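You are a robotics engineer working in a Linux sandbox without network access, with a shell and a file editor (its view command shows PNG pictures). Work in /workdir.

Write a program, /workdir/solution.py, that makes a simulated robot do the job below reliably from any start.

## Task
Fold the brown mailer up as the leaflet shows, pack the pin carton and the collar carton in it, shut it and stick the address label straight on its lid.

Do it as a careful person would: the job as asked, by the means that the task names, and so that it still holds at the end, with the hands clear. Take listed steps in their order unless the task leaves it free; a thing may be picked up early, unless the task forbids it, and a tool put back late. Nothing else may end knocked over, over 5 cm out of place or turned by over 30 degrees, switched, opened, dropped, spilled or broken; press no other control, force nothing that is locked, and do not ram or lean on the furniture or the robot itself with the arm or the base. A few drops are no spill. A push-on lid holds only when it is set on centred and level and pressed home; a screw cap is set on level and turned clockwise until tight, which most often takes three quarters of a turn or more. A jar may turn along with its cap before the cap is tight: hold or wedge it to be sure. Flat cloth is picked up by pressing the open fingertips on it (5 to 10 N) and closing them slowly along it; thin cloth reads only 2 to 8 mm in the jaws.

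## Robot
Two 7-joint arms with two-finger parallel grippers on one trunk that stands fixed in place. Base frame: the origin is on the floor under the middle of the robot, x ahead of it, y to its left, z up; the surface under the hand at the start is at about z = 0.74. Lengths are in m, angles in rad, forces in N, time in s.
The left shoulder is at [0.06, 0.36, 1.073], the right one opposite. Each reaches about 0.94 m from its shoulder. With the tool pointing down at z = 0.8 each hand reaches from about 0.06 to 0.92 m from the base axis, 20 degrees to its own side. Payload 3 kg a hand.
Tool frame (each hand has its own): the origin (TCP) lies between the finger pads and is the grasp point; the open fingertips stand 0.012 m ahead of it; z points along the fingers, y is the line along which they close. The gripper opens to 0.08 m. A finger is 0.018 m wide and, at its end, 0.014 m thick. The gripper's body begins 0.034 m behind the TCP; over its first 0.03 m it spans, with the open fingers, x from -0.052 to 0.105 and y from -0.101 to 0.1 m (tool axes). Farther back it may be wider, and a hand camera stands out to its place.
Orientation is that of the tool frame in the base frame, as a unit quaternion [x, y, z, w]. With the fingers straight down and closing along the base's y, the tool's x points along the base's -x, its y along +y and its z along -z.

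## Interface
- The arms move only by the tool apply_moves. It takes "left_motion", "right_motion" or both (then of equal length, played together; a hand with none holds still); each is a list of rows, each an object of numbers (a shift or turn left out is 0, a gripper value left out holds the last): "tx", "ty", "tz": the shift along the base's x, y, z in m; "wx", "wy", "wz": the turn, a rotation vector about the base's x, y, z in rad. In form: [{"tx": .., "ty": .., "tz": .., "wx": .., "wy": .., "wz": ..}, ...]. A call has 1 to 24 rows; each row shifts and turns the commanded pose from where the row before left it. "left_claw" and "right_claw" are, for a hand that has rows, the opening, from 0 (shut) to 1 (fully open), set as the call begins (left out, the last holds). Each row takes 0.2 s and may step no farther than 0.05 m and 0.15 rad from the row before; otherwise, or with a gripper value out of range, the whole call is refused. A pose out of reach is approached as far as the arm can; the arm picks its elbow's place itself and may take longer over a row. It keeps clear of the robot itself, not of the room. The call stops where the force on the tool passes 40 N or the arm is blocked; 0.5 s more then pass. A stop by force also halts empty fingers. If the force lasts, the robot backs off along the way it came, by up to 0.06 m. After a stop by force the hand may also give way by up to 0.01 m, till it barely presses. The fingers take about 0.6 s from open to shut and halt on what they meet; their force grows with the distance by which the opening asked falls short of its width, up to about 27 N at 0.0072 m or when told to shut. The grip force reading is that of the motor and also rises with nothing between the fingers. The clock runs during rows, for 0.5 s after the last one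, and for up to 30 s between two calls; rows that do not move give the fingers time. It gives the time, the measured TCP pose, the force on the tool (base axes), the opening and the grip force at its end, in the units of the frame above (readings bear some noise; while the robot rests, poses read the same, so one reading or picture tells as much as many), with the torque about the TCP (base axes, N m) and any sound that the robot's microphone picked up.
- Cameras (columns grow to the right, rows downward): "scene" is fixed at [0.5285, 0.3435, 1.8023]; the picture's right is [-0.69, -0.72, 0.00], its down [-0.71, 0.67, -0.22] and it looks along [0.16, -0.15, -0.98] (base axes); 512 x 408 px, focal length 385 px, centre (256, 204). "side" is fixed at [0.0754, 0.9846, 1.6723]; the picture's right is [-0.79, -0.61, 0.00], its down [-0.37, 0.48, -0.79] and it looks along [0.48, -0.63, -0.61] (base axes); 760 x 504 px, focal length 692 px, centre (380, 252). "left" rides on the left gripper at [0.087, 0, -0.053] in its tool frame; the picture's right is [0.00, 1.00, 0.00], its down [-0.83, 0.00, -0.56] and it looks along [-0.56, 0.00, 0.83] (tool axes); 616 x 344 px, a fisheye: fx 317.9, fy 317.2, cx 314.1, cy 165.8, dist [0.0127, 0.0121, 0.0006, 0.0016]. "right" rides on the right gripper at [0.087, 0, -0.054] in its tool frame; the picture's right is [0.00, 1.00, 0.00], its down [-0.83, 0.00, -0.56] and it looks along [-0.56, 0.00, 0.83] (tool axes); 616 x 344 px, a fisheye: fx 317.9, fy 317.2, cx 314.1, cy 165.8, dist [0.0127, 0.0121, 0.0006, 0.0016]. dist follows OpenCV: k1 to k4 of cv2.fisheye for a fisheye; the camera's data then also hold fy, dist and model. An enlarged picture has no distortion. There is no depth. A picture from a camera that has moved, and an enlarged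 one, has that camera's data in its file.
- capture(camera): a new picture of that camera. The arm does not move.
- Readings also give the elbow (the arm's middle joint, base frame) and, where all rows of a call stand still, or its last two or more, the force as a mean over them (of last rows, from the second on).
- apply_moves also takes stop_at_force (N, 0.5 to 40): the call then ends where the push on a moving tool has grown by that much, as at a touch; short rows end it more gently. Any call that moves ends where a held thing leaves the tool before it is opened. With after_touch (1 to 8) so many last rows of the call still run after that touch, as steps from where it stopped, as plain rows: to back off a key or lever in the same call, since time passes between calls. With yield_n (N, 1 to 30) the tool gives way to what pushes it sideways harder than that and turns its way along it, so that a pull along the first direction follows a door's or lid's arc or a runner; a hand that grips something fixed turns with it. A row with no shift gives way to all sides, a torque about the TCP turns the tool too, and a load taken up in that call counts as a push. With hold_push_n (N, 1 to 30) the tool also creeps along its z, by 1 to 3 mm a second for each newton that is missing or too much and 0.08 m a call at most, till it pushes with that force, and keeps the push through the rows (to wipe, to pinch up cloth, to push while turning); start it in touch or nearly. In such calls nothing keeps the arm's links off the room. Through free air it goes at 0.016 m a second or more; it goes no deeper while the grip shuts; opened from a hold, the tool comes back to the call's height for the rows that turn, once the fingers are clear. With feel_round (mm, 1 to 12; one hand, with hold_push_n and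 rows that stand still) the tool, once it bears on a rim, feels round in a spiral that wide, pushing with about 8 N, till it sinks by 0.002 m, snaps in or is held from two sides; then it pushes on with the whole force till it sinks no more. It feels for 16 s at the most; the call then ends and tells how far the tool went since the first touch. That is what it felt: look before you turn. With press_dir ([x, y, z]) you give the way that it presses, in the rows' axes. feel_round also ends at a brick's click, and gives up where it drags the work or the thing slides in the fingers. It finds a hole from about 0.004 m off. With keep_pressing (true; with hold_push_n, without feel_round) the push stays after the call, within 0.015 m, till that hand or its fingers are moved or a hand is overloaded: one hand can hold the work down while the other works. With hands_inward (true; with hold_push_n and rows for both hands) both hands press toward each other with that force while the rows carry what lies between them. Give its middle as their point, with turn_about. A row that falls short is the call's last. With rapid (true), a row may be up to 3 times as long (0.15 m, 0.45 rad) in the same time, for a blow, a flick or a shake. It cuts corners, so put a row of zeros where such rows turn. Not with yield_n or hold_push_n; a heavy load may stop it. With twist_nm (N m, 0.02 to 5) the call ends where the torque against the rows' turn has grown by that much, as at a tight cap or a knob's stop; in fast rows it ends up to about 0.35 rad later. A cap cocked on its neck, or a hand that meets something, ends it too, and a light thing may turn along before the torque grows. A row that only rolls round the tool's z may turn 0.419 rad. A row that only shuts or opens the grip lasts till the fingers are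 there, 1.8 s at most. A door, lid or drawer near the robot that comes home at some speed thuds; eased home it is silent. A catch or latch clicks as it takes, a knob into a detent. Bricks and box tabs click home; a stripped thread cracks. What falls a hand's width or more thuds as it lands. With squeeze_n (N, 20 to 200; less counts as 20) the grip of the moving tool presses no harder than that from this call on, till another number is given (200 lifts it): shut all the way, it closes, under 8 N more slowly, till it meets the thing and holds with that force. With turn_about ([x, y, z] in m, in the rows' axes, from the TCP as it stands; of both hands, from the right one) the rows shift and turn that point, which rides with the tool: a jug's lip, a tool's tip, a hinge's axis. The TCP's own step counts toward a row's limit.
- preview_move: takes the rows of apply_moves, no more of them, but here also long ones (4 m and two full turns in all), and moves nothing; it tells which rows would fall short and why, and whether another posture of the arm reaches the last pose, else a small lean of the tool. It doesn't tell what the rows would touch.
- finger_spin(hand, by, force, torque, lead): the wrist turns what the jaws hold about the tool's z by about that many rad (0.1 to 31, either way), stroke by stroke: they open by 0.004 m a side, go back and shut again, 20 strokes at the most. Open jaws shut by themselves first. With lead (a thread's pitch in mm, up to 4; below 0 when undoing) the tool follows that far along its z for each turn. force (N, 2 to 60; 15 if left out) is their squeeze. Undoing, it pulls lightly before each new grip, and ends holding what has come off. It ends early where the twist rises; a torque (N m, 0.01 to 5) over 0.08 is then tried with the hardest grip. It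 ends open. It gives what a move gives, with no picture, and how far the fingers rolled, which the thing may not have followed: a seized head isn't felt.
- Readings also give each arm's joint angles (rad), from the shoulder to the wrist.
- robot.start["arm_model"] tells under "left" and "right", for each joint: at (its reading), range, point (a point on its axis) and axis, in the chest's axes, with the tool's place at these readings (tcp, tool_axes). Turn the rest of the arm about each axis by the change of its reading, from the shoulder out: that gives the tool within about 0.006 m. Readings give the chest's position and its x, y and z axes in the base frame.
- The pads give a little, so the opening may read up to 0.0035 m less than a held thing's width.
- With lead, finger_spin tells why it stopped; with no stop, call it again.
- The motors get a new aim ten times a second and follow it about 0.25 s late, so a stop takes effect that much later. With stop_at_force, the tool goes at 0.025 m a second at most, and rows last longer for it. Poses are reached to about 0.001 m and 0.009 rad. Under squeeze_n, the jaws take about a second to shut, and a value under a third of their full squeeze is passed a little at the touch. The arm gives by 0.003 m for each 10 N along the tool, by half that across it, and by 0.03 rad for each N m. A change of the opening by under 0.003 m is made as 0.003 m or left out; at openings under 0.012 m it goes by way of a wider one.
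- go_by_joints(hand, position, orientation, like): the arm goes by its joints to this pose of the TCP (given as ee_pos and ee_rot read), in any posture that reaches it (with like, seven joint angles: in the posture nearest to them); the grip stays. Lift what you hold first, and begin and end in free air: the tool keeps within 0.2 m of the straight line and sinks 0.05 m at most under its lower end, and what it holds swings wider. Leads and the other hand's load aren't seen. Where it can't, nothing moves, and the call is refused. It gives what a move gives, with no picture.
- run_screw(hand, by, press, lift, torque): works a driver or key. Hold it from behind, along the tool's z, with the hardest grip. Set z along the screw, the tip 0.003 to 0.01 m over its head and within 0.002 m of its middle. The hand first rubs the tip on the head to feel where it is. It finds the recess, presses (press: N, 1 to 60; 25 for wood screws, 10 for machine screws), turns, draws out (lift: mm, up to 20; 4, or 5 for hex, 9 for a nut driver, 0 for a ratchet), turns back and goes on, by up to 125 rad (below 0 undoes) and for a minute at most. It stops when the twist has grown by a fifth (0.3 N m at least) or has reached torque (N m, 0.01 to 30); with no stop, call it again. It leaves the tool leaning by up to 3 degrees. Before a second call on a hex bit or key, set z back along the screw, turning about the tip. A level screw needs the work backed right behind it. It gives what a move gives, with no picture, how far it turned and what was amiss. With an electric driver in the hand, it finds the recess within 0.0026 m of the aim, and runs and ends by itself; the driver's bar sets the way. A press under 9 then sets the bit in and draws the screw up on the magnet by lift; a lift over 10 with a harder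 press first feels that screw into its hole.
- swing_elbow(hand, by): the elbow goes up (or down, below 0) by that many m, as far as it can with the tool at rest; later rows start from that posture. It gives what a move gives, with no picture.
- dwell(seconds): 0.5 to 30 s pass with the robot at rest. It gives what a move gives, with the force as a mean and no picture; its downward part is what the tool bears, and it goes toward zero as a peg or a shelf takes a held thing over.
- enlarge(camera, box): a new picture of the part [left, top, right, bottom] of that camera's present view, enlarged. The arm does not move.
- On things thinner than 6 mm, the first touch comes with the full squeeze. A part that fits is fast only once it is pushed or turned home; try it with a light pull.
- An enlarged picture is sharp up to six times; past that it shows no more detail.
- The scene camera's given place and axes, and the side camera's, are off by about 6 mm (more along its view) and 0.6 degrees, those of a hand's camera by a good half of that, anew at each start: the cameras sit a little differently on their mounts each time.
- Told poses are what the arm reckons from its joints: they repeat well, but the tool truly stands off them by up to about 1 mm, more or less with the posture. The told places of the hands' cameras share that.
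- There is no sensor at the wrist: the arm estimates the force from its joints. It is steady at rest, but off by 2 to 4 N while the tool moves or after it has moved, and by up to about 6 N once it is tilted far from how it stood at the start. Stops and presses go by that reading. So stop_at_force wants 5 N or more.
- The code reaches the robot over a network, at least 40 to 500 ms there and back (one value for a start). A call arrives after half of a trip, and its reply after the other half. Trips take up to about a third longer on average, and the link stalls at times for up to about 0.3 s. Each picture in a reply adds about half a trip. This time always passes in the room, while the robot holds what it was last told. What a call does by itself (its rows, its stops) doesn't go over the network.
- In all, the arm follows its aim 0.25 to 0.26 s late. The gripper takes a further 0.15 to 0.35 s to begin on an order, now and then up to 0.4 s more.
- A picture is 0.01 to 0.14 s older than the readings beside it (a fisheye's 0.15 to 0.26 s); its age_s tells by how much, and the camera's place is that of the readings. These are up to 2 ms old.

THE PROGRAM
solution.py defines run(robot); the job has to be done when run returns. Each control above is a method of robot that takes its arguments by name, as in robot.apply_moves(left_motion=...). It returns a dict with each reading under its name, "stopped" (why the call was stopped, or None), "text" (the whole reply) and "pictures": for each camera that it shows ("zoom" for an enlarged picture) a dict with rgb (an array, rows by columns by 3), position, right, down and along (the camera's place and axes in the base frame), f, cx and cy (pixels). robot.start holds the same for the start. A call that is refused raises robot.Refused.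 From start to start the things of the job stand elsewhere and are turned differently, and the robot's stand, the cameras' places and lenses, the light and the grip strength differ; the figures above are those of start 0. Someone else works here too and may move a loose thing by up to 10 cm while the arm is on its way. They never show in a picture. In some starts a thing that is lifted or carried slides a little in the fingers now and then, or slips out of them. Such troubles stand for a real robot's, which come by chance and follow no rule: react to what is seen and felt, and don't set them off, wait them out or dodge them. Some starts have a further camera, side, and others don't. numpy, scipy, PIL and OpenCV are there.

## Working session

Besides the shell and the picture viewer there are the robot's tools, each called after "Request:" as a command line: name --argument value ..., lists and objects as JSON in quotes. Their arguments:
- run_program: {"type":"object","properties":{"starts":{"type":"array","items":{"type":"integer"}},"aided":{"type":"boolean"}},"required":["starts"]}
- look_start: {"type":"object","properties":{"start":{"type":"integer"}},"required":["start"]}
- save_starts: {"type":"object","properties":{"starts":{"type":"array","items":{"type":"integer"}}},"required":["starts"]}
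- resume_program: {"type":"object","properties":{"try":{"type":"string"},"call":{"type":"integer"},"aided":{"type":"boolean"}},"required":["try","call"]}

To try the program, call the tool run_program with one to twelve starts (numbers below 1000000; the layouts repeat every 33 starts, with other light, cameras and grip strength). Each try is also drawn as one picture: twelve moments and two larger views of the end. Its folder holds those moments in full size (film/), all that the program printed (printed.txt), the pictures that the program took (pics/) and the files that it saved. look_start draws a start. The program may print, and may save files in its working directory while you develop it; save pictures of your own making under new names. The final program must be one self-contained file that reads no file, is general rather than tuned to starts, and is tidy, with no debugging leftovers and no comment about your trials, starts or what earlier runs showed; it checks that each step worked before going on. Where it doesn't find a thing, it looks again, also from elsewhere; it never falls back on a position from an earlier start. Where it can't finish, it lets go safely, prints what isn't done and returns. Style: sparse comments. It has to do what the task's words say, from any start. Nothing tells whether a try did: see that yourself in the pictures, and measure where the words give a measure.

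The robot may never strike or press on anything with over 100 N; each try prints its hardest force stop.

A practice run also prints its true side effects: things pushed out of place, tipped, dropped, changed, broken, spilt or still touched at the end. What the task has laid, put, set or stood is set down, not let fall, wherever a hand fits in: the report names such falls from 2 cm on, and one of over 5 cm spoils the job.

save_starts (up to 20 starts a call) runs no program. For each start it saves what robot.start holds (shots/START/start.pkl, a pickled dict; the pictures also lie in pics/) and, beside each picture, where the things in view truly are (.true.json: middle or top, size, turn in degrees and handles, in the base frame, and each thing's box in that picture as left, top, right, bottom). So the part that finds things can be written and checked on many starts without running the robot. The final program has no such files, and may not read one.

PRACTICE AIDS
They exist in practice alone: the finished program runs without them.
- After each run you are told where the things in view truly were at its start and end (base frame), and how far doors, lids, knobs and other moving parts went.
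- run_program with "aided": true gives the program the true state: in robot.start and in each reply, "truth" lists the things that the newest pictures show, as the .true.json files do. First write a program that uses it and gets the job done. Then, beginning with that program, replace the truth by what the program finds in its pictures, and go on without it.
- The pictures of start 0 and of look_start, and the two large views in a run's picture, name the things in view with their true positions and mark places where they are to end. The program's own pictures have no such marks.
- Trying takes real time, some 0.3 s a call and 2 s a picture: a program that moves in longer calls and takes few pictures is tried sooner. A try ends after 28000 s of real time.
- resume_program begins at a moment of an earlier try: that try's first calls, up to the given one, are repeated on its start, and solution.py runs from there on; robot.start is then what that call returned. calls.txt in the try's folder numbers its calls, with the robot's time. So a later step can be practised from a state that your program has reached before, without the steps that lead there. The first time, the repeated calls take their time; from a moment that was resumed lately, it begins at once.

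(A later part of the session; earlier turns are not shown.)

```bash
cd /workdir; cat src/e_steps.py
```

```text
SIDE_HAND = {1: "right", -1: "left"}
CAGE_REACH = 785

# Inner corners of the blank: x, y and the way out of them. Two opposite ones hold it on all sides.
NOOK_PAIRS = [((s * 133, 53.5, s, 1), (-s * 133, -53.5, -s, -1)) for s in (1, -1)] + [
    ((s * 72.7, 209, s, 1), (-s * 133, -53.5, -s, -1)) for s in (1, -1)]


def in_nook(nook, place, camera, gap):
    """Where the shut fingers stand in a nook of the blank."""
    x, y, out_x, out_y = nook
    along, across = abs(cos(camera - place[2])), abs(sin(camera - place[2]))
    return frame_at(place).point([x + out_x * (9 * along + 14 * across + gap),
                                  y + out_y * (9 * across + 14 * along + gap), 0])


def best_cage(arms, table, way):
    """The nooks for each hand and the hands' bearing that take the blank farthest, and that part of the way."""
    options = []
    for pair in NOOK_PAIRS:
        for nooks in (dict(zip(HANDS, pair)), dict(zip(HANDS, pair[::-1]))):
            for camera in (180, 150, 210, 120, 240):
                tips = {hand: np.array([in_nook(nooks[hand], place, camera, 4)[:2] for place in way]) for hand in HANDS}
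                spare = [(tips["left"] - tips["right"])[:, 1] / 4]
                for hand, xy in tips.items():
                    spare.append(CAGE_REACH - np.linalg.norm(xy - 1000 * arms.chains[hand].points[0][:2], axis=1))
                    spare.append(table.clearance(HAND_RIM, np.c_[xy, np.full(len(xy), camera)]))
                spare = np.minimum.accumulate(np.min(spare, 0))
                count = int((spare > 0).sum())
                if count > 1 and min(tips[hand][0, 0] for hand in HANDS) > table.edge + 5:
                    options.append((count + min(spare[count - 1], 50) / 10 - abs(camera - 180) / 30, count, nooks, camera))
    if not options:
        raise Failed("the hands find no hold on the blank")
    _, count, nooks, camera = max(options, key=lambda option: option[0])
    return nooks, camera, way[:count]


def slide_blank(arms, nooks, camera, way, unmoved):
    def pose(hand, place, gap, z):
        return WORLD.pose(np.r_[in_nook(nooks[hand], place, camera, gap)[:2], z], hand_rot(camera))

    for hand in HANDS:
        arms.ready(hand, [pose(hand, way[0], 6, TABLE_Z + 80)] + [pose(hand, p, 2, TABLE_Z) for p in way[::4]])
        arms.go(hand, pose(hand, way[0], 6, TABLE_Z + 80), jaws=0, rest=1)
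    unmoved()
    level = {}
    for hand in HANDS:
        arms.go(hand, pose(hand, way[0], 6, TABLE_Z + 8), speed=100, rest=1)
        arms.touch_down(hand, 14, TABLE_Z)
        level[hand] = arms.at(hand)[2] + 1.3
        arms.go(hand, pose(hand, way[0], 6, level[hand]))
    unmoved()
    arms.move({hand: pose(hand, way[0], 1.5, level[hand]) for hand in HANDS}, speed=20)
    if arms.move({hand: [pose(hand, place, 1.5, level[hand]) for place in way] for hand in HANDS},
                 speed=25, stop_at_force=10):
        arms.move({hand: pose(hand, way[-1], 5, level[hand] + 1) for hand in HANDS}, speed=20)
    arms.move({hand: arms.shifted(hand, [0, 0, 100]) for hand in HANDS}, speed=100)


def hold_down(arms, hand, pose_at, force, opening, unmoved):
    """Presses the blank to the table; pose_at(z) is the hand's pose at that height."""
    arms.ready(hand, [pose_at(130), pose_at(3)])
    arms.go(hand, pose_at(130), jaws=opening, rest=1)
    unmoved()
    arms.go(hand, pose_at(9), rest=1)
    arms.touch_down(hand, 12, TABLE_Z + 3)
    unmoved()
    arms.press(hand, force)


def lift_edge(arms, hand, hinge, end, height, pose_at):
    """Raises a flat panel by friction on its cut edge, which lies at this height, then gets the fingertips under it.

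    pose_at(out, z, lean) is the pose with the fingertips' edge that far out from the box's middle.
    """
    def on_arc(beyond, a):
        r = end - hinge + beyond
        return pose_at(hinge + r * cos(a), level + r * sin(a), 0)

    def under(a, lean, depth, overlap):
        r = end - hinge - overlap
        return pose_at(hinge + r * cos(a) - depth * sin(lean), 1.5 + r * sin(a) - depth * cos(lean), lean)

    if height > 37:
        arms.go(hand, [pose_at(end + 45, 100, 30), pose_at(end + 30, 28, 30)], speed=100)
        return
    arms.go(hand, pose_at(end + 6, 7, 0), speed=100, rest=1)
    arms.touch_down(hand, 13, TABLE_Z)
    level = arms.at(hand)[2] - TABLE_Z + 0.3
    arms.go(hand, [on_arc(3, 0), on_arc(-6.5, 0)], speed=10, rest=1)
    dbg_force(arms, hand)
    arms.go(hand, [on_arc(-6.5, a) for a in range(7, 43, 7)], speed=15, rest=3)
    dbg_force(arms, hand, f"edge {level:.1f}")
    arms.go(hand, [on_arc(19, 42), pose_at(end + 9, 25, 15), under(12, 12, 7, -7)], speed=50)
    arms.go(hand, [under(12, 12, 7, 4.5), under(20, 25, 9, 4.5), under(30, 30, 12, 3.5), under(38, 30, 15, 2.5)],
            speed=20)


def overfold(arms, hand, behind, first, peak):
    """Card springs back, so a wall is pushed far past upright and held there."""
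    arms.go(hand, [behind(a) for a in range(first, 141, 10)], speed=40)
    arms.go(hand, [behind(a) for a in np.linspace(144, peak, 4)], speed=15)
    arms.wait(4)
    arms.go(hand, [behind(a) for a in range(150, 69, -10)], speed=40)


def fold_front(arms, box, unmoved):
    def pose_at(out, z, lean):
        return box.pose([0, -out, z], hand_rot(-90, lean), TIP_AHEAD)

    def behind(a):
        lean = np.interp(a, [30, 60, 90, 150], [30, 45, 50, 37])
        return pose_at(HALF_Y + 50 * cos(a) + 1.5 * sin(a), 1.5 + 50 * sin(a) - 1.5 * cos(a), lean)

    hold_down(arms, "left", lambda z: box.pose([0, 32, z], hand_rot(90, 33), TIP_BEHIND), 24, 60, unmoved)
    arms.ready("right", [pose_at(125, 100, 0), pose_at(125, 0, 0), behind(40), behind(90), behind(156)])
    arms.go("right", pose_at(125, 100, 0), jaws=48)
    lift_edge(arms, "right", HALF_Y, FRONT_Y, box.height("front"), pose_at)
    overfold(arms, "right", behind, 40, 156)
    arms.go("right", [pose_at(100, 60, 40), pose_at(110, 130, 0)])
    arms.rise("left", 100)


def fold_back(arms, box, unmoved):
    """The tuck and the lid are lifted first; the fingers then pass under them to the back wall."""
    def pose_at(out, z, lean):
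        return box.pose([0, out, z], hand_rot(90, lean), TIP_AHEAD)

    def behind(a):
        lean = np.interp(a, [90, 150], [50, 35])
        return pose_at(HALF_Y + 52 * cos(a) + 1.5 * sin(a), 1.5 + 52 * sin(a) - 1.5 * cos(a), lean)

    swing = [pose_at(HALF_Y + r * cos(a), r * sin(a), lean)
             for a, r, lean in ((14, 194, 35), (30, 186, 40), (45, 187, 45), (58, 192, 45), (70, 198, 45), (82, 203, 45))]
    round_under = [pose_at(*p) for p in ((150, 185, 45), (215, 160, 45), (250, 110, 45), (240, 35, 42), (185, 34, 42),
                                         (120, 38, 44), (95, 44, 46), (72, 50, 49))]
    hold_down(arms, "right", lambda z: box.pose([-156, 0, z], hand_rot(180, 30), TIP_BEHIND), 30, 70, unmoved)
    arms.ready("left", [pose_at(280, 100, 0), pose_at(280, 0, 0)] + swing + round_under + [behind(156)])
    arms.go("left", pose_at(280, 100, 0) if box.height("tuck") < 37 else pose_at(340, 130, 0), jaws=40)
    lift_edge(arms, "left", TUCK_Y, END_Y, box.height("tuck"), pose_at)
    arms.go("left", swing, speed=60)
    arms.wait(3)
    arms.go("left", round_under, speed=60)
    overfold(arms, "left", behind, 80, 153)
    arms.go("left", [pose_at(170, 70, 45), pose_at(200, 150, 0)])
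    arms.rise("right", 100)


def wall_pinch(box, s, z, lean):
    return box.pose([s * 52, -HALF_Y - 1, z], hand_rot(90 - 90 * s, lean))


def pinch_wall(arms, hand, over, pose, thickness, unmoved, then=()):
    arms.ready(hand, [over, pose, *then])
    arms.go(hand, over, jaws=38, rest=1)
    if not arms.move({hand: pose}, speed=25, rest=1, stop_at_force=9):
        raise Mishap("the fingers met the wall's top")
    unmoved()
    if not thickness - 3 < arms.pinch(hand) < thickness + 4:
        raise Mishap("the fingers missed the wall")


def hold_front(arms, box, s, unmoved, lean=35, then=()):
    """Takes the front wall from its end on side s."""
    pinch_wall(arms, SIDE_HAND[s], wall_pinch(box, s, 130, lean), wall_pinch(box, s, 48, lean), 4, unmoved, then)


def leave_wall(arms, hand, away=(0, 0, 60)):
    arms.open(hand, 34)
    arms.go(hand, arms.shifted(hand, away))


def drag_box(arms, box, way, unmoved):
    path = [wall_pinch(frame_at(place), -1, 48.5, 0) for place in way]
    hold_front(arms, box, -1, unmoved, 0, path[::4])
    arms.go("left", path, speed=60, spin=25, rest=2)
    leave_wall(arms, "left")


def start_back_ear(arms, box, s):
    """Pushes the back ear out from under the lid's wing, where an upright hand can't get at it."""
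    def pose(out, y, z=28):
        return box.pose([s * out, y, z], hand_rot(90 - 90 * s, 40, 90 - 105 * s), TIP_AHEAD)

    hand = SIDE_HAND[s]
    arms.ready(hand, [pose(190, 36, 130), pose(114, 36), pose(104, -6)])
    arms.go(hand, pose(190, 36, 130), jaws=80)
    arms.go(hand, [pose(150, 36), pose(114, 36)], speed=80)
    arms.go(hand, pose(114, 20), speed=30)
    arms.go(hand, [pose(112, 8), pose(104, -8), pose(98, -12)], speed=30, jaws=40)
    arms.wait(3)
    arms.go(hand, [pose(112, 5), pose(150, 5), pose(190, 0, 130)], speed=80)


def fold_ear(arms, box, s, end):
    """end is 1 for the back ear and -1 for the front ear."""
    def behind(a):
        lean = np.interp(a, [25, 60, 90], [28, 22, 16]) if end > 0 else 0
        off = 1.5 + 7 * abs(sin(a)) + 9 * abs(cos(a))
        tip = [s * (EAR_X + 37 * cos(a) + off * sin(a)), end * (HALF_Y + 1 - 37 * sin(a) + off * cos(a)), 28 + 4 * end]
        return box.pose(tip, hand_rot(-90, lean), (0, s * 47, 12))

    def beside(a, out, y, z):
        p, q = behind(a)
        return p + box.rot.apply([s * out, y, z]), q

    hand = SIDE_HAND[s]
    first, peak = (25, 155) if end > 0 else (-35, 147)
    arms.ready(hand, [beside(first, 30, -20, 100)] + [behind(a) for a in (first, 60, 100, peak)])
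    arms.go(hand, beside(first, 30, -20, 100), jaws=80)
    arms.go(hand, [beside(first, 25 * (end > 0), 0, 0), behind(first)], speed=80)
    arms.go(hand, [behind(a) for a in np.linspace(first, peak, 14)], speed=40)
    arms.wait(4)
    arms.go(hand, [behind(a) for a in range(peak - 15, 59, -15)], speed=50)
    arms.go(hand, beside(60, 30, -20 * (end > 0), 110))


def fold_ears(arms, box, s, unmoved):
    hold_front(arms, box, -s, unmoved)
    start_back_ear(arms, box, s)
    fold_ear(arms, box, s, 1)
    fold_ear(arms, box, s, -1)
    leave_wall(arms, SIDE_HAND[-s])


def raise_side(arms, box, s, unmoved):
    def pose_at(out, z, lean):
        return box.pose([s * out, -60, z], hand_rot(90 - 90 * s, lean), TIP_AHEAD)

    def behind(a):
        return pose_at(HALF_X + 116 * cos(a), 1.5 + 116 * sin(a), np.interp(a, [20, 50], [33, 45]))

    hand, holder = SIDE_HAND[s], SIDE_HAND[-s]
    hold_front(arms, box, -s, unmoved)
    arms.press(holder, 20)
    arms.ready(hand, [pose_at(230, 100, 0), pose_at(230, 5, 0), pose_at(205, 25, 30), behind(60), behind(105)])
    arms.go(hand, pose_at(230, 100, 0), jaws=64)
    lift_edge(arms, hand, INNER_X - 2, END_X, box.height(("inner", s)), pose_at)
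    arms.go(hand, [behind(a) for a in np.linspace(20, 104, 9)], speed=60)
    arms.wait(3)
    arms.go(hand, [behind(a) for a in (90, 75, 60, 45)] + [pose_at(215, 110, 40)], speed=70)
    leave_wall(arms, holder)


def square_back(arms, box, s):
    """Draws the back wall upright by the tuck, so that its ear lies fully inside the side wall."""
    def pose(y, z):
        return box.pose([s * 50, y, z], hand_rot(90 - 90 * s, 22))

    hand = SIDE_HAND[s]
    arms.ready(hand, [pose(68, 250), pose(-8, 195)])
    arms.go(hand, [pose(68, 250), pose(68, 195)], jaws=80, speed=100)
    arms.go(hand, pose(-8, 195), speed=60, rest=3)
    arms.go(hand, pose(45, 195), speed=25)
    arms.go(hand, pose(45, 260))


def astride(box, s, inner, z, opening):
    """The jaws across side wall s, with the inner pad this far from the box's middle."""
    return box.pose([s * (inner + opening / 2), -8, z], hand_rot(-90))


def roll_side(arms, box, s, lean_back, unmoved):
    """Rolls the upright side over the ears and down into the box."""
    def behind(a):
        return astride(box, s, 85 - 36 * sin(a) + np.interp(a, [70, 90], [15.5, 0]), 68 + 36 * cos(a), 80)

    hand, holder = SIDE_HAND[s], SIDE_HAND[-s]
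    hold_front(arms, box, -s, unmoved)
    arms.press(holder, 20)
    if lean_back:
        square_back(arms, box, s)
    arms.ready(hand, [astride(box, s, 200, 200, 80), behind(90), astride(box, s, 80, 24, 10)])
    arms.go(hand, [astride(box, s, 200, 200, 80), astride(box, s, 200, 95, 80)], jaws=80)
    arms.go(hand, [astride(box, s, 150, 104, 80), behind(0)], speed=50)
    arms.go(hand, [behind(a) for a in range(15, 91, 15)], speed=30)
    leave_wall(arms, holder, box.rot.apply([-s * 80, 0, 100]))
    for inner, z, opening in ((50, 66, 52), (52, 45, 52), (56, 30, 40), (68, 24, 24)):
        arms.go(hand, astride(box, s, inner, z, opening), speed=25, jaws=opening)
    seat_tab(arms, box, s)


def seat_tab(arms, box, s):
    """Squeezes the two layers together and pushes the inner one down until its tab clicks into the slot."""
    hand, clicks = SIDE_HAND[s], arms.clicks
    arms.go(hand, astride(box, s, 72, 27, 19), speed=25, jaws=19, rest=1)
    for _ in range(3):
        arms.go(hand, astride(box, s, 77.8, 27, 14), speed=20, jaws=14, rest=3)
        arms.go(hand, astride(box, s, 80, 27, 10), speed=20, jaws=0, rest=7, squeeze_n=20)
        for z in (17, 12, 8, 4):
            arms.move({hand: astride(box, s, 80, z, 10)}, speed=10, rest=2)
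            if arms.clicks > clicks or arms.force(hand)[2] > 30:
                break
        if arms.clicks > clicks:
            break
    arms.go(hand, astride(box, s, 65, 14, 40), speed=20, jaws=40, rest=2)
    arms.go(hand, astride(box, s, 65, 130, 40))


def fold_wing(arms, box, s, unmoved):
    def radius(a):
        return np.interp(a, [90, 150], [36, 30])

    def behind(a, opening, r=None):
        r = r or radius(a)
        y = HALF_Y + 1 - r * sin(a) + 1.5 * cos(a) + np.interp(a, [70, 110], [14, 0]) + opening / 2
        return box.pose([s * (WING_X + r * cos(a) + 5.5 * sin(a)), y, 112], hand_rot(90 - 90 * s, 65))

    hand, holder = SIDE_HAND[s], SIDE_HAND[-s]
    pinch_wall(arms, holder, box.pose([-s * 84.8, -45, 110], hand_rot(-90, 20)),
               box.pose([-s * 84.8, -30, 48], hand_rot(-90, 20)), 9, unmoved)
    arms.press(holder, 15)
    p, q = behind(-15, 70, 100)
    over = p + [0, 0, 60], q
    arms.ready(hand, [over, behind(-15, 70), behind(90, 70), behind(160, 20)])
    arms.go(hand, over, jaws=70)
    arms.go(hand, behind(-25, 70), speed=100)
    arms.go(hand, [behind(a, 70) for a in range(-10, 111, 15)], speed=40)
    for a in (125, 140, 150, 160):
        opening = radius(a) * sin(a) + (13 if a < 145 else 5)
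        arms.go(hand, behind(a, opening), speed=30, jaws=opening, rest=2)
    arms.wait(4)
    arms.go(hand, behind(130, 45), speed=30, jaws=45)
    arms.go(hand, [behind(a, 70) for a in (110, 85, 70)], speed=50, jaws=70)
    arms.go(hand, arms.shifted(hand, box.rot.apply([s * 80, 0, 60])))
    leave_wall(arms, holder, box.rot.apply([0, -20, 60]))


def ridge(lid):
    """(y, z) of the crease between the lid and the tuck."""
    return np.array([HALF_Y + 0.5 - (TUCK_Y - LID_Y) * sin(lid), HEIGHT + (TUCK_Y - LID_Y) * cos(lid)])


def over_lid(box, y, z):
    return box.pose([0, y, z], hand_rot(180))


def fold_tuck(arms, box, unmoved):
    """The palm bears on the tuck's edge, so the lid stays upright."""
    def palm_on_edge(tuck, above=0):
        lid = np.interp(tuck, [17, 85], [0, 5])
        y, z = ridge(lid) + (END_Y - TUCK_Y - 2) * np.array([-sin(lid + tuck), cos(lid + tuck)])
        return over_lid(box, y + 26, z + 1.5 * sin(lid + tuck) - 46 + above)

    arms.ready("left", [palm_on_edge(17, 70), palm_on_edge(85)])
    arms.go("left", palm_on_edge(17, 70), jaws=80, rest=1)
    unmoved()
    arms.go("left", palm_on_edge(17, 10), speed=100, rest=1)
    arms.go("left", [palm_on_edge(a) for a in np.linspace(17, 85, 12)], speed=25)
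    arms.wait(4)
    arms.go("left", [palm_on_edge(a) for a in (70, 55, 40)], speed=50)
    arms.rise("left", 60)


def shut_lid(arms, box, unmoved):
    """The fingers straddle the ridge: one swings the lid down, the other keeps the tuck bent past the front wall."""
    def roof(lid, opening):
        front = 66 - lid
        depth = (opening - 1.5 / cos(front) - 1.5 / cos(lid)) / (sin(front) / cos(front) + sin(lid) / cos(lid))
        y, z = ridge(lid)
        return over_lid(box, y + (depth * sin(lid) + 1.5) / cos(lid) - opening / 2, z - depth)

    y, z = ridge(0) - [6, 0]
    arms.ready("left", [over_lid(box, y, z + 60), roof(30, 38), over_lid(box, -42, 58)])
    arms.go("left", over_lid(box, y, z + 60), jaws=42, rest=2)
    unmoved()
    arms.go("left", over_lid(box, y, z - 7), speed=30)
    for low, high, opening in ((3, 30, 38), (34, 42, 44), (45, 50, 52), (53, 74, 60)):
        arms.go("left", [roof(a, opening) for a in np.linspace(low, high, 6)], speed=30, jaws=opening)
    for y, z, opening in ((-30, 76, 60), (-36, 72, 44), (-42, 68, 32), (-42, 58, 32)):
        arms.go("left", over_lid(box, y, z), speed=15, rest=1, jaws=opening)
    arms.wait(5)
    arms.go("left", over_lid(box, -42, 90), speed=20)


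def carton_grip(carton, z, lean=0, along=12):
    """The jaws across the carton, with the camera over its +x end."""
    return carton.pose([along, 0, z], hand_rot(0, lean))


def hold_on(arms, carton):
    """The carton's frame, turned to suit the left hand, and the least lean with which that hand reaches it."""
    for lean in (0, 14, -14, 26, -26, -38):
        for yaw in sorted((carton.yaw, carton.yaw + 180), key=lambda yaw: -cos(yaw - 130)):
            frame = Frame(*carton.origin, 105 + wrap(yaw - 105))
            if arms.reaches("left", [carton_grip(frame, 90, lean, 30), carton_grip(frame, 10, lean)]):
                return frame, lean
    raise Failed("a carton is out of reach")


def carry_path(start, goal, lean):
    count = 2 + int(abs(goal.yaw - start.yaw) / 30)
    return [carton_grip(frame_at(place), 42, lean) for place in np.linspace(place_of(start), place_of(goal), count)]


def fetch_carton(arms, name, carton, goal, look):
    """Takes the carton by its top half and carries it, low over the table, to the goal. Gives the hand's lean."""
    carton, lean = hold_on(arms, carton)
    over = carton_grip(carton, 90, lean, 30)
    arms.ready("left", [over, carton_grip(carton, 10, lean)] + carry_path(carton, goal, lean))
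    arms.go("left", over, jaws=80, rest=2)
    seen = look(carton)
    if seen is None or np.linalg.norm(seen.origin - carton.origin) > 30:
        raise Mishap(f"the {name} isn't where it was")
    carton = Frame(*seen.origin, carton.yaw + wrap(2 * (seen.yaw - carton.yaw)) / 2)
    arms.go("left", carton_grip(carton, 40, lean), speed=100)
    if not arms.move({"left": carton_grip(carton, 10, lean)}, speed=25, rest=1, stop_at_force=9):
        raise Mishap(f"the fingers met the {name}'s top")
    if abs(arms.pinch("left") - CARTONS[name][1]) > 5:
        raise Mishap(f"the fingers missed the {name}")
    arms.laden.add("left")
    arms.go("left", carry_path(carton, goal, lean), speed=120)
    return lean


def set_down(arms, name, pose):
    arms.move({"left": pose}, speed=25, rest=1, stop_at_force=9)
    if abs(arms.width("left") - CARTONS[name][1]) > 5:
        raise Mishap(f"the {name} slipped out")
    arms.open("left", CARTONS[name][1] + 10)
    arms.rise("left", 60)


def park_carton(arms, name, carton, spot, look):
    lean = fetch_carton(arms, name, carton, spot, look)
    set_down(arms, name, carton_grip(spot, 10, lean))


def pack_carton(arms, name, carton, box, x, look, in_hand):
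    """The carton goes in across the box, as deep as the palm lets it."""
    def pose(x, y, z):
        return box.pose([x, y, z], hand_rot(-90))

    beside = Frame(*box.point([-230, -8, 0]), 180 + wrap(box.yaw + 90))
    fetch_carton(arms, name, carton, beside, look)
    way = [pose(-200, -20, 42), pose(-200, -20, 92), pose(x, -17, 92)]
    arms.go("left", way, speed=120, rest=2)
    slid = in_hand()
    if slid is None or not -15 < slid[0] < 6 or abs(slid[2]) > 10:
        arms.go("left", way[::-1] + [carton_grip(beside, 42)], speed=120)
        set_down(arms, name, carton_grip(beside, 10))
        raise Mishap(f"the {name} slid in the fingers")
    y = slid[0] - 11.5
    arms.go("left", [pose(x, y, 85), pose(x, y, 76)], speed=50)
    set_down(arms, name, pose(x, y, 22))
    arms.go("left", pose(x, -45, 110))


def label_pitch(skew):
    return 30 + abs(skew) / 7


def label_depth(skew):
    """How far the fingertips stay from the label's middle, where its glue begins."""
    return 24 + 9 * abs(sin(skew))


def label_path(frame, skew, flip, steps):
    """Poses of the hand lying down, jaws over and under the label; a step is (y, back along the fingers, z)."""
    q = rot("x", -label_pitch(skew)) * rot("z", skew) * hand_rot(180 * flip, 90, -90)
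    return [frame.pose([back * sin(skew), y - label_depth(skew) - back * cos(skew), z], q) for y, back, z in steps]


def taking_path(label, skew, flip):
    return label_path(label, skew, flip, ((0, 50, 130), (0, 32, 15), (0, 26, 2), (0, 0, 1), (3, 0, 22), (-6, 0, 70),
                                          (-30, 0, 130)))


def laying_path(lid, skew, flip):
    return label_path(lid, skew, flip, ((-16, 0, 180), (11, 0, 45), (11, 0, 34), (6.5, 0, 24), (3.5, 0, 15),
                                        (8, 0, 24), (8, 22, 28), (8, 47, 36), (8, 70, 70)))


def on_lid(box, x=0, y=0, yaw=0):
    return Frame(*box.point([LABEL_X + x, y, 63]), box.yaw + yaw)


def label_grip(arms, label, box):
    """(hand, skew, flip): a hold, as straight as may be, with which one arm can both take the label and lay it."""
    best, grip = -1, None
    for skew, hand, flip in itertools.product((0, 15, -15, 30, -30, 42, -42), HANDS[::-1], (0, 1)):
        if best < 0.3 - abs(skew) / 300:
            take = arms.chains[hand].postures(taking_path(label, skew, flip), True)
            lay = take and arms.chains[hand].postures(laying_path(on_lid(box), skew, flip), True)
            if lay:
                swing = np.abs(take[0][1] - lay[0][1]).max() > 2.5
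                merit = min(take[0][0], lay[0][0], 0.3) - abs(skew) / 300 - 0.12 * swing
                if merit > best:
                    best, grip = merit, (hand, skew, flip)
    if grip is None:
        raise Failed("the arms find no hold on the label")
    return grip


def take_label(arms, label, hand, skew, flip, look):
    path, side = taking_path(label, skew, flip), arms.chains[OTHER[hand]].outward
    watching = [WORLD.pose([*(label.origin[:2] + [-60, 330 * side]), 1048], hand_rot(90 * side, 15))]
    for arm in HANDS[::-1]:
        arms.ready(arm, path if arm == hand else watching, level=arm == hand)
    arms.go(hand, path[1:3], speed=100, jaws=30, rest=2)
    seen = look(OTHER[hand])
    note(f"label again {seen and place_of(seen) - place_of(label)}")
    if seen is not None and np.linalg.norm(seen.origin - label.origin) > 8:
        raise Mishap("the label isn't where it was")
    arms.go(hand, path[3], speed=40, rest=1)
    arms.pinch(hand)
    arms.laden.add(hand)
    arms.go(hand, path[4:], speed=25)


def carry_label(arms, box, hand, skew, flip):
    side = arms.chains[hand].outward
    watching = [box.pose([200 * side, 60, 308], hand_rot(90 - 90 * side))]
    for arm in HANDS:
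        arms.ready(arm, laying_path(on_lid(box), skew, flip) if arm == hand else watching, level=arm == hand)


def dab(box, y, z, lean=0, x=0):
    return on_lid(box).pose([x, y, z + 0.7 + 0.045 * y], hand_rot(90, lean), TIP_BEHIND if lean else TIP)


def lay_label(arms, box, hand, skew, flip, in_hand):
    """One hand lays the label's far end on the lid and lets go while the other holds that end down."""
    arms.go(hand, laying_path(on_lid(box), skew, flip)[:2], speed=100, rest=3)
    off = in_hand(Frame(*arms.at(hand), box.yaw), label_depth(skew), label_pitch(skew))
    if off is None:
        raise Failed("the label isn't in the fingers")
    path = laying_path(on_lid(box, *-off), skew, flip)
    arms.go(hand, path[1:5], speed=15, rest=2)
    holder, aside = OTHER[hand], dab(box, 50, 60, 25, 150 * arms.chains[hand].outward)
    arms.ready(holder, [aside, dab(box, 33, 0, 25)])
    arms.go(holder, [aside, dab(box, 50, 40, 25), dab(box, 33, 5, 25)], speed=100, jaws=16)
    arms.move({holder: dab(box, 33, -6, 25)}, speed=6, stop_at_force=6)
    arms.press(holder, 10)
    arms.laden.discard(hand)
    arms.go(hand, path[5], speed=20, jaws=16, rest=2)
    arms.go(hand, path[6:], speed=20)
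    arms.rise(holder, 20)
    arms.go(holder, [dab(box, 50, 40, 25), aside], speed=100)


def press_label(arms, box, hand):
    arms.ready(hand, [dab(box, 29, 0), dab(box, -30, 0)])
    for y in (29, 14, -1, -16, -30):
        arms.go(hand, [dab(box, y, 15), dab(box, y, 4)], speed=80, jaws=16)
        arms.move({hand: dab(box, y, -5)}, speed=8, rest=3)
        arms.go(hand, dab(box, y, 15), speed=60)
```

```bash
cd /workdir; cat src/f_job.py src/dbg.py; cat dev/build.sh
```

```text
PARKED = {"left": WORLD.pose([380, 600, 1048], hand_rot(135)), "right": WORLD.pose([380, -540, 1048], hand_rot(225))}
TRIES = 4


def both(name, angle):
    return {(name, s): angle for s in (1, -1)}


class Job:
    def __init__(self, robot):
        self.arms = Arms(robot)
        self.eyes = Eyes(robot)
        self.box = self.misfit = self.table = self.places = None
        self.folds, self.cartons = {}, {}

    def park(self):
        for hand in self.arms.latest_first():
            self.arms.ready(hand, [PARKED[hand]])

    def let_go(self):
        for hand in self.arms.latest_first():
            self.arms.withdraw(hand)

    def tries(self, what, step):
        """Repeats a step until it tells that its work is done."""
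        for _ in range(TRIES):
            try:
                if step():
                    return
            except Mishap as mishap:
                note(f"{what}: {mishap}")
                self.let_go()
        raise Failed(f"couldn't {what}")

    def find(self, what, spot, hands):
        """Looks with the scene camera, then with the hands' cameras from one place after another."""
        found = spot(self.eyes.view("scene"))
        if found is None:
            self.park()
            found = spot(self.eyes.view("scene"))
        for hand in hands:
            side = self.arms.chains[hand].outward
            for x, y, camera in ((430, 500, 180), (430, 250, 180), (400, 30, 180), (620, 450, 110), (620, 150, 110)):
                if found is None:
                    self.arms.ready(hand, [WORLD.pose([x, side * y, 1048], hand_rot(side * camera))])
                    found = spot(self.eyes.view(hand))
                    if found is not None or y == 150:
                        self.park()
        if found is None:
            raise Failed(f"can't find {what}")
        return found

    def watch(self, middle, back=110, aside=300, camera=110, lean=15):
        """Views of this point from the scene camera and from a hand high up on either side."""
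        for hand in self.arms.latest_first():
            side = self.arms.chains[hand].outward
            x, y = np.clip(middle[0] - back, 330, 620), middle[1] + side * aside
            self.arms.ready(hand, [WORLD.pose([x, y, 1048], hand_rot(side * camera, lean))])
        self.arms.wait(0.5)
        return self.views(middle)

    def views(self, middle):
        return [self.eyes.close_up(middle, 300)] + [self.eyes.view(hand) for hand in HANDS]

    def find_mailer(self, folds):
        def spot(view):
            score, *place = spot_mailer(view, folds)
            return frame_at(place) if score > 0.6 else None

        return self.find("the mailer", spot, HANDS)

    def look(self, *others, back=110):
        """Measures the mailer, which has one of these sets of folds, most likely the first, or those that it had."""
        states = (*others, self.folds)
        for _ in range(3):
            views = self.watch(self.box.point([0, 30, 30]), back)
            results = [(*measure_mailer(views, folds, self.box), folds) for folds in states]
            box, misfit, folds = min(results, key=lambda result: result[1] + 60 * (result[2] != states[0]))
            dbg_look(self, results)
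            if misfit < 2500:
                self.box, self.misfit, self.folds = box, misfit, folds
                return
            self.box = self.find_mailer(self.folds)
        raise Failed("the mailer doesn't look as it should")

    def unmoved(self):
        views = [self.eyes.close_up(self.box.point([0, 30, 30]), 300)]
        views += [self.eyes.view(hand) for hand in HANDS if self.arms.pose(hand)[0][2] > TRAVEL_Z - 40]
        misfits = [view.misfit(self.box.pieces) for view in views]
        note(f"   unmoved {np.round(misfits)}", 1 if max(misfits) > 200 else 2)
        if max(misfits) > 600 + 3 * self.misfit:
            raise Mishap("the mailer has moved")

    def find_carton(self, name):
        return self.find(f"the {name}", lambda view: spot_carton(view, name), ["left"])

    def carton_look(self, name):
        return lambda near: spot_carton(self.eyes.view("left"), name, near)

    def find_label(self):
        return self.find("the label", spot_label, ["right"])

    def survey(self):
        def step():
            self.park()
            views.append(self.eyes.view("scene"))
            blank = self.find_mailer({})
            middle = blank.point([0, 50, 0])
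            near = self.watch(middle) + self.watch(middle, 170, 170, 180, 0)
            self.box = self.eyes.calibrate(near, blank)
            views.extend(near)
            return self.box is not None

        views = []
        self.tries("measure the blank", step)
        self.park()
        self.arms.wait(0.5)
        views += [self.eyes.view(hand) for hand in HANDS]
        self.cartons = {name: self.find_carton(name) for name in CARTONS}
        loose = mailer_pieces(self.box, {}) + [carton_pieces(*carton)[0] for carton in self.cartons.items()]
        self.table = Table(views, loose, [self.find_label().point(block(*LABEL, 0, 0))])
        edge = self.table.edge
        self.places = (self.table.work_place(FIRST_ROOM, 0, edge + np.array([178, 170, 190]), 60),
                       self.table.work_place(SECOND_ROOM, -90, max(560, edge + 85) + np.array([0, -15, 15, -30]), 0))
        dbg_survey(self)

    def clear_away(self):
        """Sets the cartons aside, beyond the room that the folding takes."""
        way = self.table.route(FLAT_BLANK, 42, self.box, self.places[0])
        limit = 60 + max(placed(rim(FLAT_BLANK), way).imag.max(), self.places[0].origin[1] + 430,
                         self.places[1].origin[1] + 345)

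        def step(name):
            self.cartons[name] = carton = self.find_carton(name)
            if carton.origin[1] > limit and hold_on(self.arms, carton)[1] == 0:
                return True
            others = [frame for other, frame in self.cartons.items() if other != name]
            park_carton(self.arms, name, carton, self.table.free_spot(limit + 15, others), self.carton_look(name))
            self.park()
            return False

        for name in sorted(CARTONS, key=lambda name: -self.cartons[name].origin[1]):
            self.tries(f"set the {name} aside", lambda: step(name))

    def is_at(self, place, within, turned):
        return (np.linalg.norm(self.box.origin - place.origin) < within
                and abs(wrap(self.box.yaw - place.yaw)) < turned)

    def bring_blank(self):
        for _ in range(8):
            self.look()
            if self.is_at(self.places[0], 15, 6):
                return
            way = self.table.route(FLAT_BLANK, 42, self.box, self.places[0])
            try:
                slide_blank(self.arms, *best_cage(self.arms, self.table, way), self.unmoved)
            except Mishap as mishap:
                note(f"slide: {mishap}")
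                self.let_go()
            self.box = self.find_mailer({})
        raise Failed("couldn't slide the blank into reach")

    def bring_box(self, place):
        def step():
            if not self.is_at(place, 25, 8):
                way = self.table.route(mailer_pieces(WORLD, self.folds), 0, self.box, place)
                try:
                    drag_box(self.arms, self.box, way, self.unmoved)
                    self.box = place
                except Mishap as mishap:
                    note(f"drag: {mishap}")
                    self.let_go()
                    self.box = self.find_mailer(self.folds)
                self.look()
            return self.is_at(place, 25, 8)

        self.tries("draw the box into reach", step)

    def fold(self, what, change, step, *how, halfway=(), back=110):
        states = [{**self.folds, **folds} for folds in (change, *halfway)]
        for _ in range(TRIES):
            try:
                step(self.arms, self.box, *how, self.unmoved)
            except Mishap as mishap:
                note(f"{what}: {mishap}")
                self.let_go()
            note(what)
            self.look(*states, back=back)
            if self.folds == states[0]:
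                return
        raise Failed(f"couldn't {what}")

    def fold_up(self):
        self.bring_blank()
        self.fold("raise the front wall", {"front": 88, **both("front ear", -18)}, fold_front,
                  halfway=[{"front": a} for a in (18, 38, 58, 72)])
        self.fold("raise the back wall", {"back": 81, "tuck": 18, **both("back ear", -10)}, fold_back,
                  halfway=[{"back": a, "tuck": 18} for a in (0, 20, 40, 60)])
        self.bring_box(self.places[1])
        for s in (1, -1):
            front, back = {("front ear", s): 88}, {("back ear", s): 87}
            self.fold("turn the ears in", {**front, **back, "back": 76}, fold_ears, s, halfway=(front, back), back=0)
        for s in (1, -1):
            self.bring_box(self.places[1])
            self.fold("raise a side wall", {("outer", s): 49, ("inner", s): 12}, raise_side, s,
                      halfway=[{("outer", s): a, ("inner", s): 12} for a in (0, 15, 30)])
            self.fold("roll a side wall in", {("outer", s): 90, ("top", s): 91, ("inner", s): 88, "back": 89},
                      roll_side, s, s == 1, halfway=[{("outer", s): 44, ("top", s): 53, ("inner", s): 58}])

    def is_packed(self, name, x):
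        self.arms.ready("left", [self.box.pose([0, -10, 310], hand_rot(-90))])
        self.arms.wait(0.5)
        return carton_inside(self.eyes.view("left"), name, self.box, x)

    def pack(self):
        def step(name, x):
            self.look()
            if not self.is_packed(name, x):
                self.park()
                pack_carton(self.arms, name, self.find_carton(name), self.box, x, self.carton_look(name),
                            lambda: carton_in_hand(self.eyes.view("left"), name, self.arms.pose("left")))
            return self.is_packed(name, x)

        self.bring_box(self.places[1])
        for name, x in zip(CARTONS, (-24, 28)):
            self.tries(f"pack the {name}", lambda: step(name, x))
        self.look()

    def shut(self):
        for s in (1, -1):
            self.fold("fold a wing in", {("wing", s): 93}, fold_wing, s)
        self.fold("fold the tuck", {"tuck": 50}, fold_tuck)
        self.fold("shut the lid", {"lid": 91.5, "tuck": 88, "back": 91}, shut_lid)

    def label(self):
        def take():
            self.park()
            rough = self.find_label()
            over = WORLD.pose([*(rough.origin[:2] - [30, 0]), 930], hand_rot(180))
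            self.arms.ready("right", [over])
            self.arms.go("right", over, jaws=80, rest=2)
            label = spot_label(self.eyes.view("right"), rough)
            if label is None:
                raise Mishap("the label isn't where it was")
            grip[:] = label_grip(self.arms, label, self.box)
            note(f"label {place_of(label).round(1)} err {terr('address label', label)} grip {grip}")
            take_label(self.arms, label, *grip, lambda camera: spot_label(self.eyes.view(camera), label))
            return True

        def views(radius):
            return [self.eyes.close_up(self.box.point([0, 0, 70]), radius), self.eyes.view(OTHER[grip[0]])]

        grip = []
        self.tries("take the label", take)
        carry_label(self.arms, self.box, *grip)
        box, misfit = measure_mailer(views(300), self.folds, self.box)
        note(f"glance {place_of(box) - place_of(self.box)} {misfit}")
        if misfit < 600 and not self.is_at(box, 4, 3):
            self.box = box
        lay_label(self.arms, self.box, *grip, lambda *hold: label_in_hand(views(150), *hold))
        self.arms.ready(grip[0], [PARKED[grip[0]]])
        press_label(self.arms, self.box, OTHER[grip[0]])
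        self.look()
        place = label_on_lid(self.views(self.box.point([0, 0, 65])), self.box)
        note(f"label on lid {place}")
        self.park()
        if place is None or abs(place[2]) > 8:
            raise Failed("the label doesn't lie straight on the lid")


def run(robot):
    job = Job(dbg_wrap(robot))
    stages = [("fold the mailer up", (job.survey, job.clear_away, job.fold_up)), ("pack the cartons", (job.pack,)),
              ("shut the mailer", (job.shut,)), ("stick the label on", (job.label,))]
    try:
        while stages:
            for step in stages[0][1]:
                step()
            del stages[0]
    except (Failed, Mishap, robot.Refused) as trouble:
        print(f"Stopped: {trouble}. Not done: {', '.join(name for name, _ in stages)}.")
        job.let_go()
    dbg_end(job)


# ---- dev only
from PIL import Image
import pickle, time, traceback
TRUTH = {}
VERB = 1
SPY = []
np.set_printoptions(precision=1, suppress=True, linewidth=200)
class Spy:
    def __init__(s, robot):
        s._r = robot; s.start = robot.start; s.Refused = robot.Refused; s.n = 0; s.t = 0; s.pics = []; s._take(robot.start)
    def _take(s, r):
        s.t = r.get('time', s.t)
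        for t in r.get('truth', []): TRUTH[t['name'].replace('brown mailer ', '')] = dict(t, n=s.n)
    def __getattr__(s, k):
        f = getattr(s._r, k)
        def g(**kw):
            try: r = f(**kw)
            except s.Refused as e:
                s.n += 1; note(f'  REFUSED {k} {kw.get("hand")} {np.round(kw.get("position", 0), 2).tolist()} {str(e)[:120]}'); raise
            s.n += 1; s._take(r)
            if k in ('capture', 'enlarge'): s.pics.append((s.n, kw['camera'], next(iter(r['pictures'].values()))))
            who = [x.name for x in traceback.extract_stack()[-6:-1] if x.name not in ('move', 'go', 'g', 'step', '<lambda>')][-1:]
            if r.get('stopped') and ('stop_at_force' not in kw or '40 N' in r['stopped']): note(f'  STOPPED {who} ' + r['stopped'][:110])
            if k in ('apply_moves', 'go_by_joints'):
                for l in r['text'].split('\n'):
                    if l.strip() and not l.startswith(('time', 'left_', 'right_', 'chest', 'left joints', 'right joints', 'stopped', 'stops so far')): note(f'  > {who} ' + l[:170], 1 if k == 'apply_moves' else 3)
            return r
        return g
def dbg_wrap(robot):
    SPY.append(Spy(robot)); return SPY[0]
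def note(text, level=1):
    if level <= VERB: print(f'[{SPY[0].n}]', text)
def tframe(name):
    t = TRUTH[name]; return Frame(t['centre'][0] * 1000, t['centre'][1] * 1000, 740, t['yaw'])
def terr(name, F, sym=360):
    if name not in TRUTH: return place_of(F).round(0)
    T = tframe(name); return np.r_[(F.origin - T.origin)[:2], wrap((F.yaw - T.yaw) * 360 / sym) * sym / 360]
def tfolds():
    ab = lambda n: ''.join(w[0] for w in n.split()) if n != 'lid' else 'lid'
    return ' '.join(f"{ab(n)}={t['now']:.0f}" for n, t in sorted(TRUTH.items()) if 'now' in t and abs(t['now']) > 2.5)
LOOKS = []
def dbg_look(job, results):
    b = min(results, key=lambda r: r[1] + 60 * (r is not results[0]))
    LOOKS.append(dict(n=SPY[0].n, pics=SPY[0].pics[-3:], near=place_of(job.box), states=[r[2] for r in results], truth={k: dict(v) for k, v in TRUTH.items()}, mounts=job.eyes.mounts.copy(), result=(place_of(b[0]), b[0].pieces, b[2])))
    note(f"  look t={SPY[0].t:.0f} at {place_of(b[0]).round(0)} err {terr('brown mailer', b[0])} misfit {[round(min(r[1], 99999)) for r in results]} {tfolds()}")
def dbg_survey(job):
    note(f"survey t={SPY[0].t:.0f} blank {place_of(job.box).round(0)} err {terr('brown mailer', job.box)} cartons {[terr(n, f, 180) for n, f in job.cartons.items()]} edge {job.table.edge} places {[place_of(p)[:2] for p in job.places]} room {job.table.clearance(FIRST_ROOM, place_of(job.places[0])):.0f} {job.table.clearance(SECOND_ROOM, place_of(job.places[1])):.0f}".replace('array', ''))
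    cv2.imwrite('room.png', np.clip(128 + job.table.room, 0, 255).astype(np.uint8)[::-1, ::-1])
    pickle.dump(dict(table=job.table.__dict__, box=place_of(job.box), places=[place_of(p) for p in job.places], mounts=job.eyes.mounts, cartons={n: place_of(f) for n, f in job.cartons.items()}), open('survey.pkl', 'wb'))
def dbg_end(job):
    if 'address label' in TRUTH and job.box is not None:
        job.eyes.view('scene'); M = tframe('brown mailer')
        for n in ('address label',) + tuple(CARTONS):
            if n in TRUTH: t = TRUTH[n]; note(f"end {n} {M.local(np.array(t['centre']) * 1000).round(0)} yaw {wrap(t['yaw'] - M.yaw)} tilt {t['tilt']}")
        note(tfolds())
    note(f'end t={SPY[0].t:.0f}')
    pickle.dump(LOOKS, open('looks.pkl', 'wb'))
    print('.\n' * 2 + ' ' * 3000)
def rep(A, M, tag=''):
    R = M.rot.inv(); f = lambda v: '[' + ' '.join(f'{x:.0f}' for x in v) + ']'
    hs = [f"{h[0].upper()} e{f(R.apply(A.pose(h)[0] - A.aim[h][0]))} F{f(R.apply(A.force(h)))} w{A.width(h):.0f}" for h in HANDS]
    m = TRUTH['brown mailer']; c = M.local(np.array(m['centre']) * 1000)
    note(f"{tag} {' '.join(hs)} M {f(c)} {wrap(m['yaw'] - M.yaw):.0f} t{m['tilt']} {tfolds()}")
def snap(A, cam, name):
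    p = A.robot.capture(camera=cam)['pictures'][cam]; Image.fromarray(p['rgb']).save(name + '.png'); return p
CAMS = {}
def zoom(A, cam, pt, half, name):
    if cam not in CAMS: CAMS[cam] = A.robot.capture(camera=cam)['pictures'][cam]
    p = CAMS[cam]; d = np.asarray(pt) / 1000 - p['position']; z = d @ p['along']
    u = p['cx'] + p['f'] * (d @ p['right']) / z; v = p['cy'] + p['f'] * (d @ p['down']) / z; h = half / 1000 * p['f'] / z
    H, W = p['rgb'].shape[:2]
    r = A.robot.enlarge(camera=cam, box=[int(max(0, u - h)), int(max(0, v - h * H / W)), int(min(W, u + h)), int(min(H, v + h * H / W))])
    Image.fromarray(r['pictures']['zoom']['rgb']).save(name + '.png')
def done(): print('.\n' * 2 + ' ' * 3000)
def joints(A, tag=''):
    print(tag, *[h[0].upper() + ' ' + ' '.join(f'{v:.2f}' for v in A.last[h + '_joint angles']) for h in HANDS])
FORCES = []
def dbg_force(A, hand, tag=None):
    FORCES.append(' '.join(str(A.force(h).round().astype(int)) for h in (hand, OTHER[hand])))
    if tag: note(f'  {tag} ' + ' | '.join(FORCES)); FORCES.clear()
cd /workdir; cat src/a_motion.py src/b_model.py src/c_sight.py src/d_plan.py src/e_steps.py src/f_job.py src/dbg.py $1 > solution.py; python3 -m py_compile solution.py; python3 -m pyflakes solution.py 2>/dev/null | head
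```

```bash
cd /workdir; bash dev/build.sh; nproc; ls runs | tail -20
```

```text
2
048_start8
049_start1
049_start17
049_start30
049_start9
050_start1
050_start17
050_start22
050_start30
050_start8
050_start9
051_start8
052_start9
053_start9
054_start1
054_start13
054_start17
054_start20
054_start22
054_start8
```

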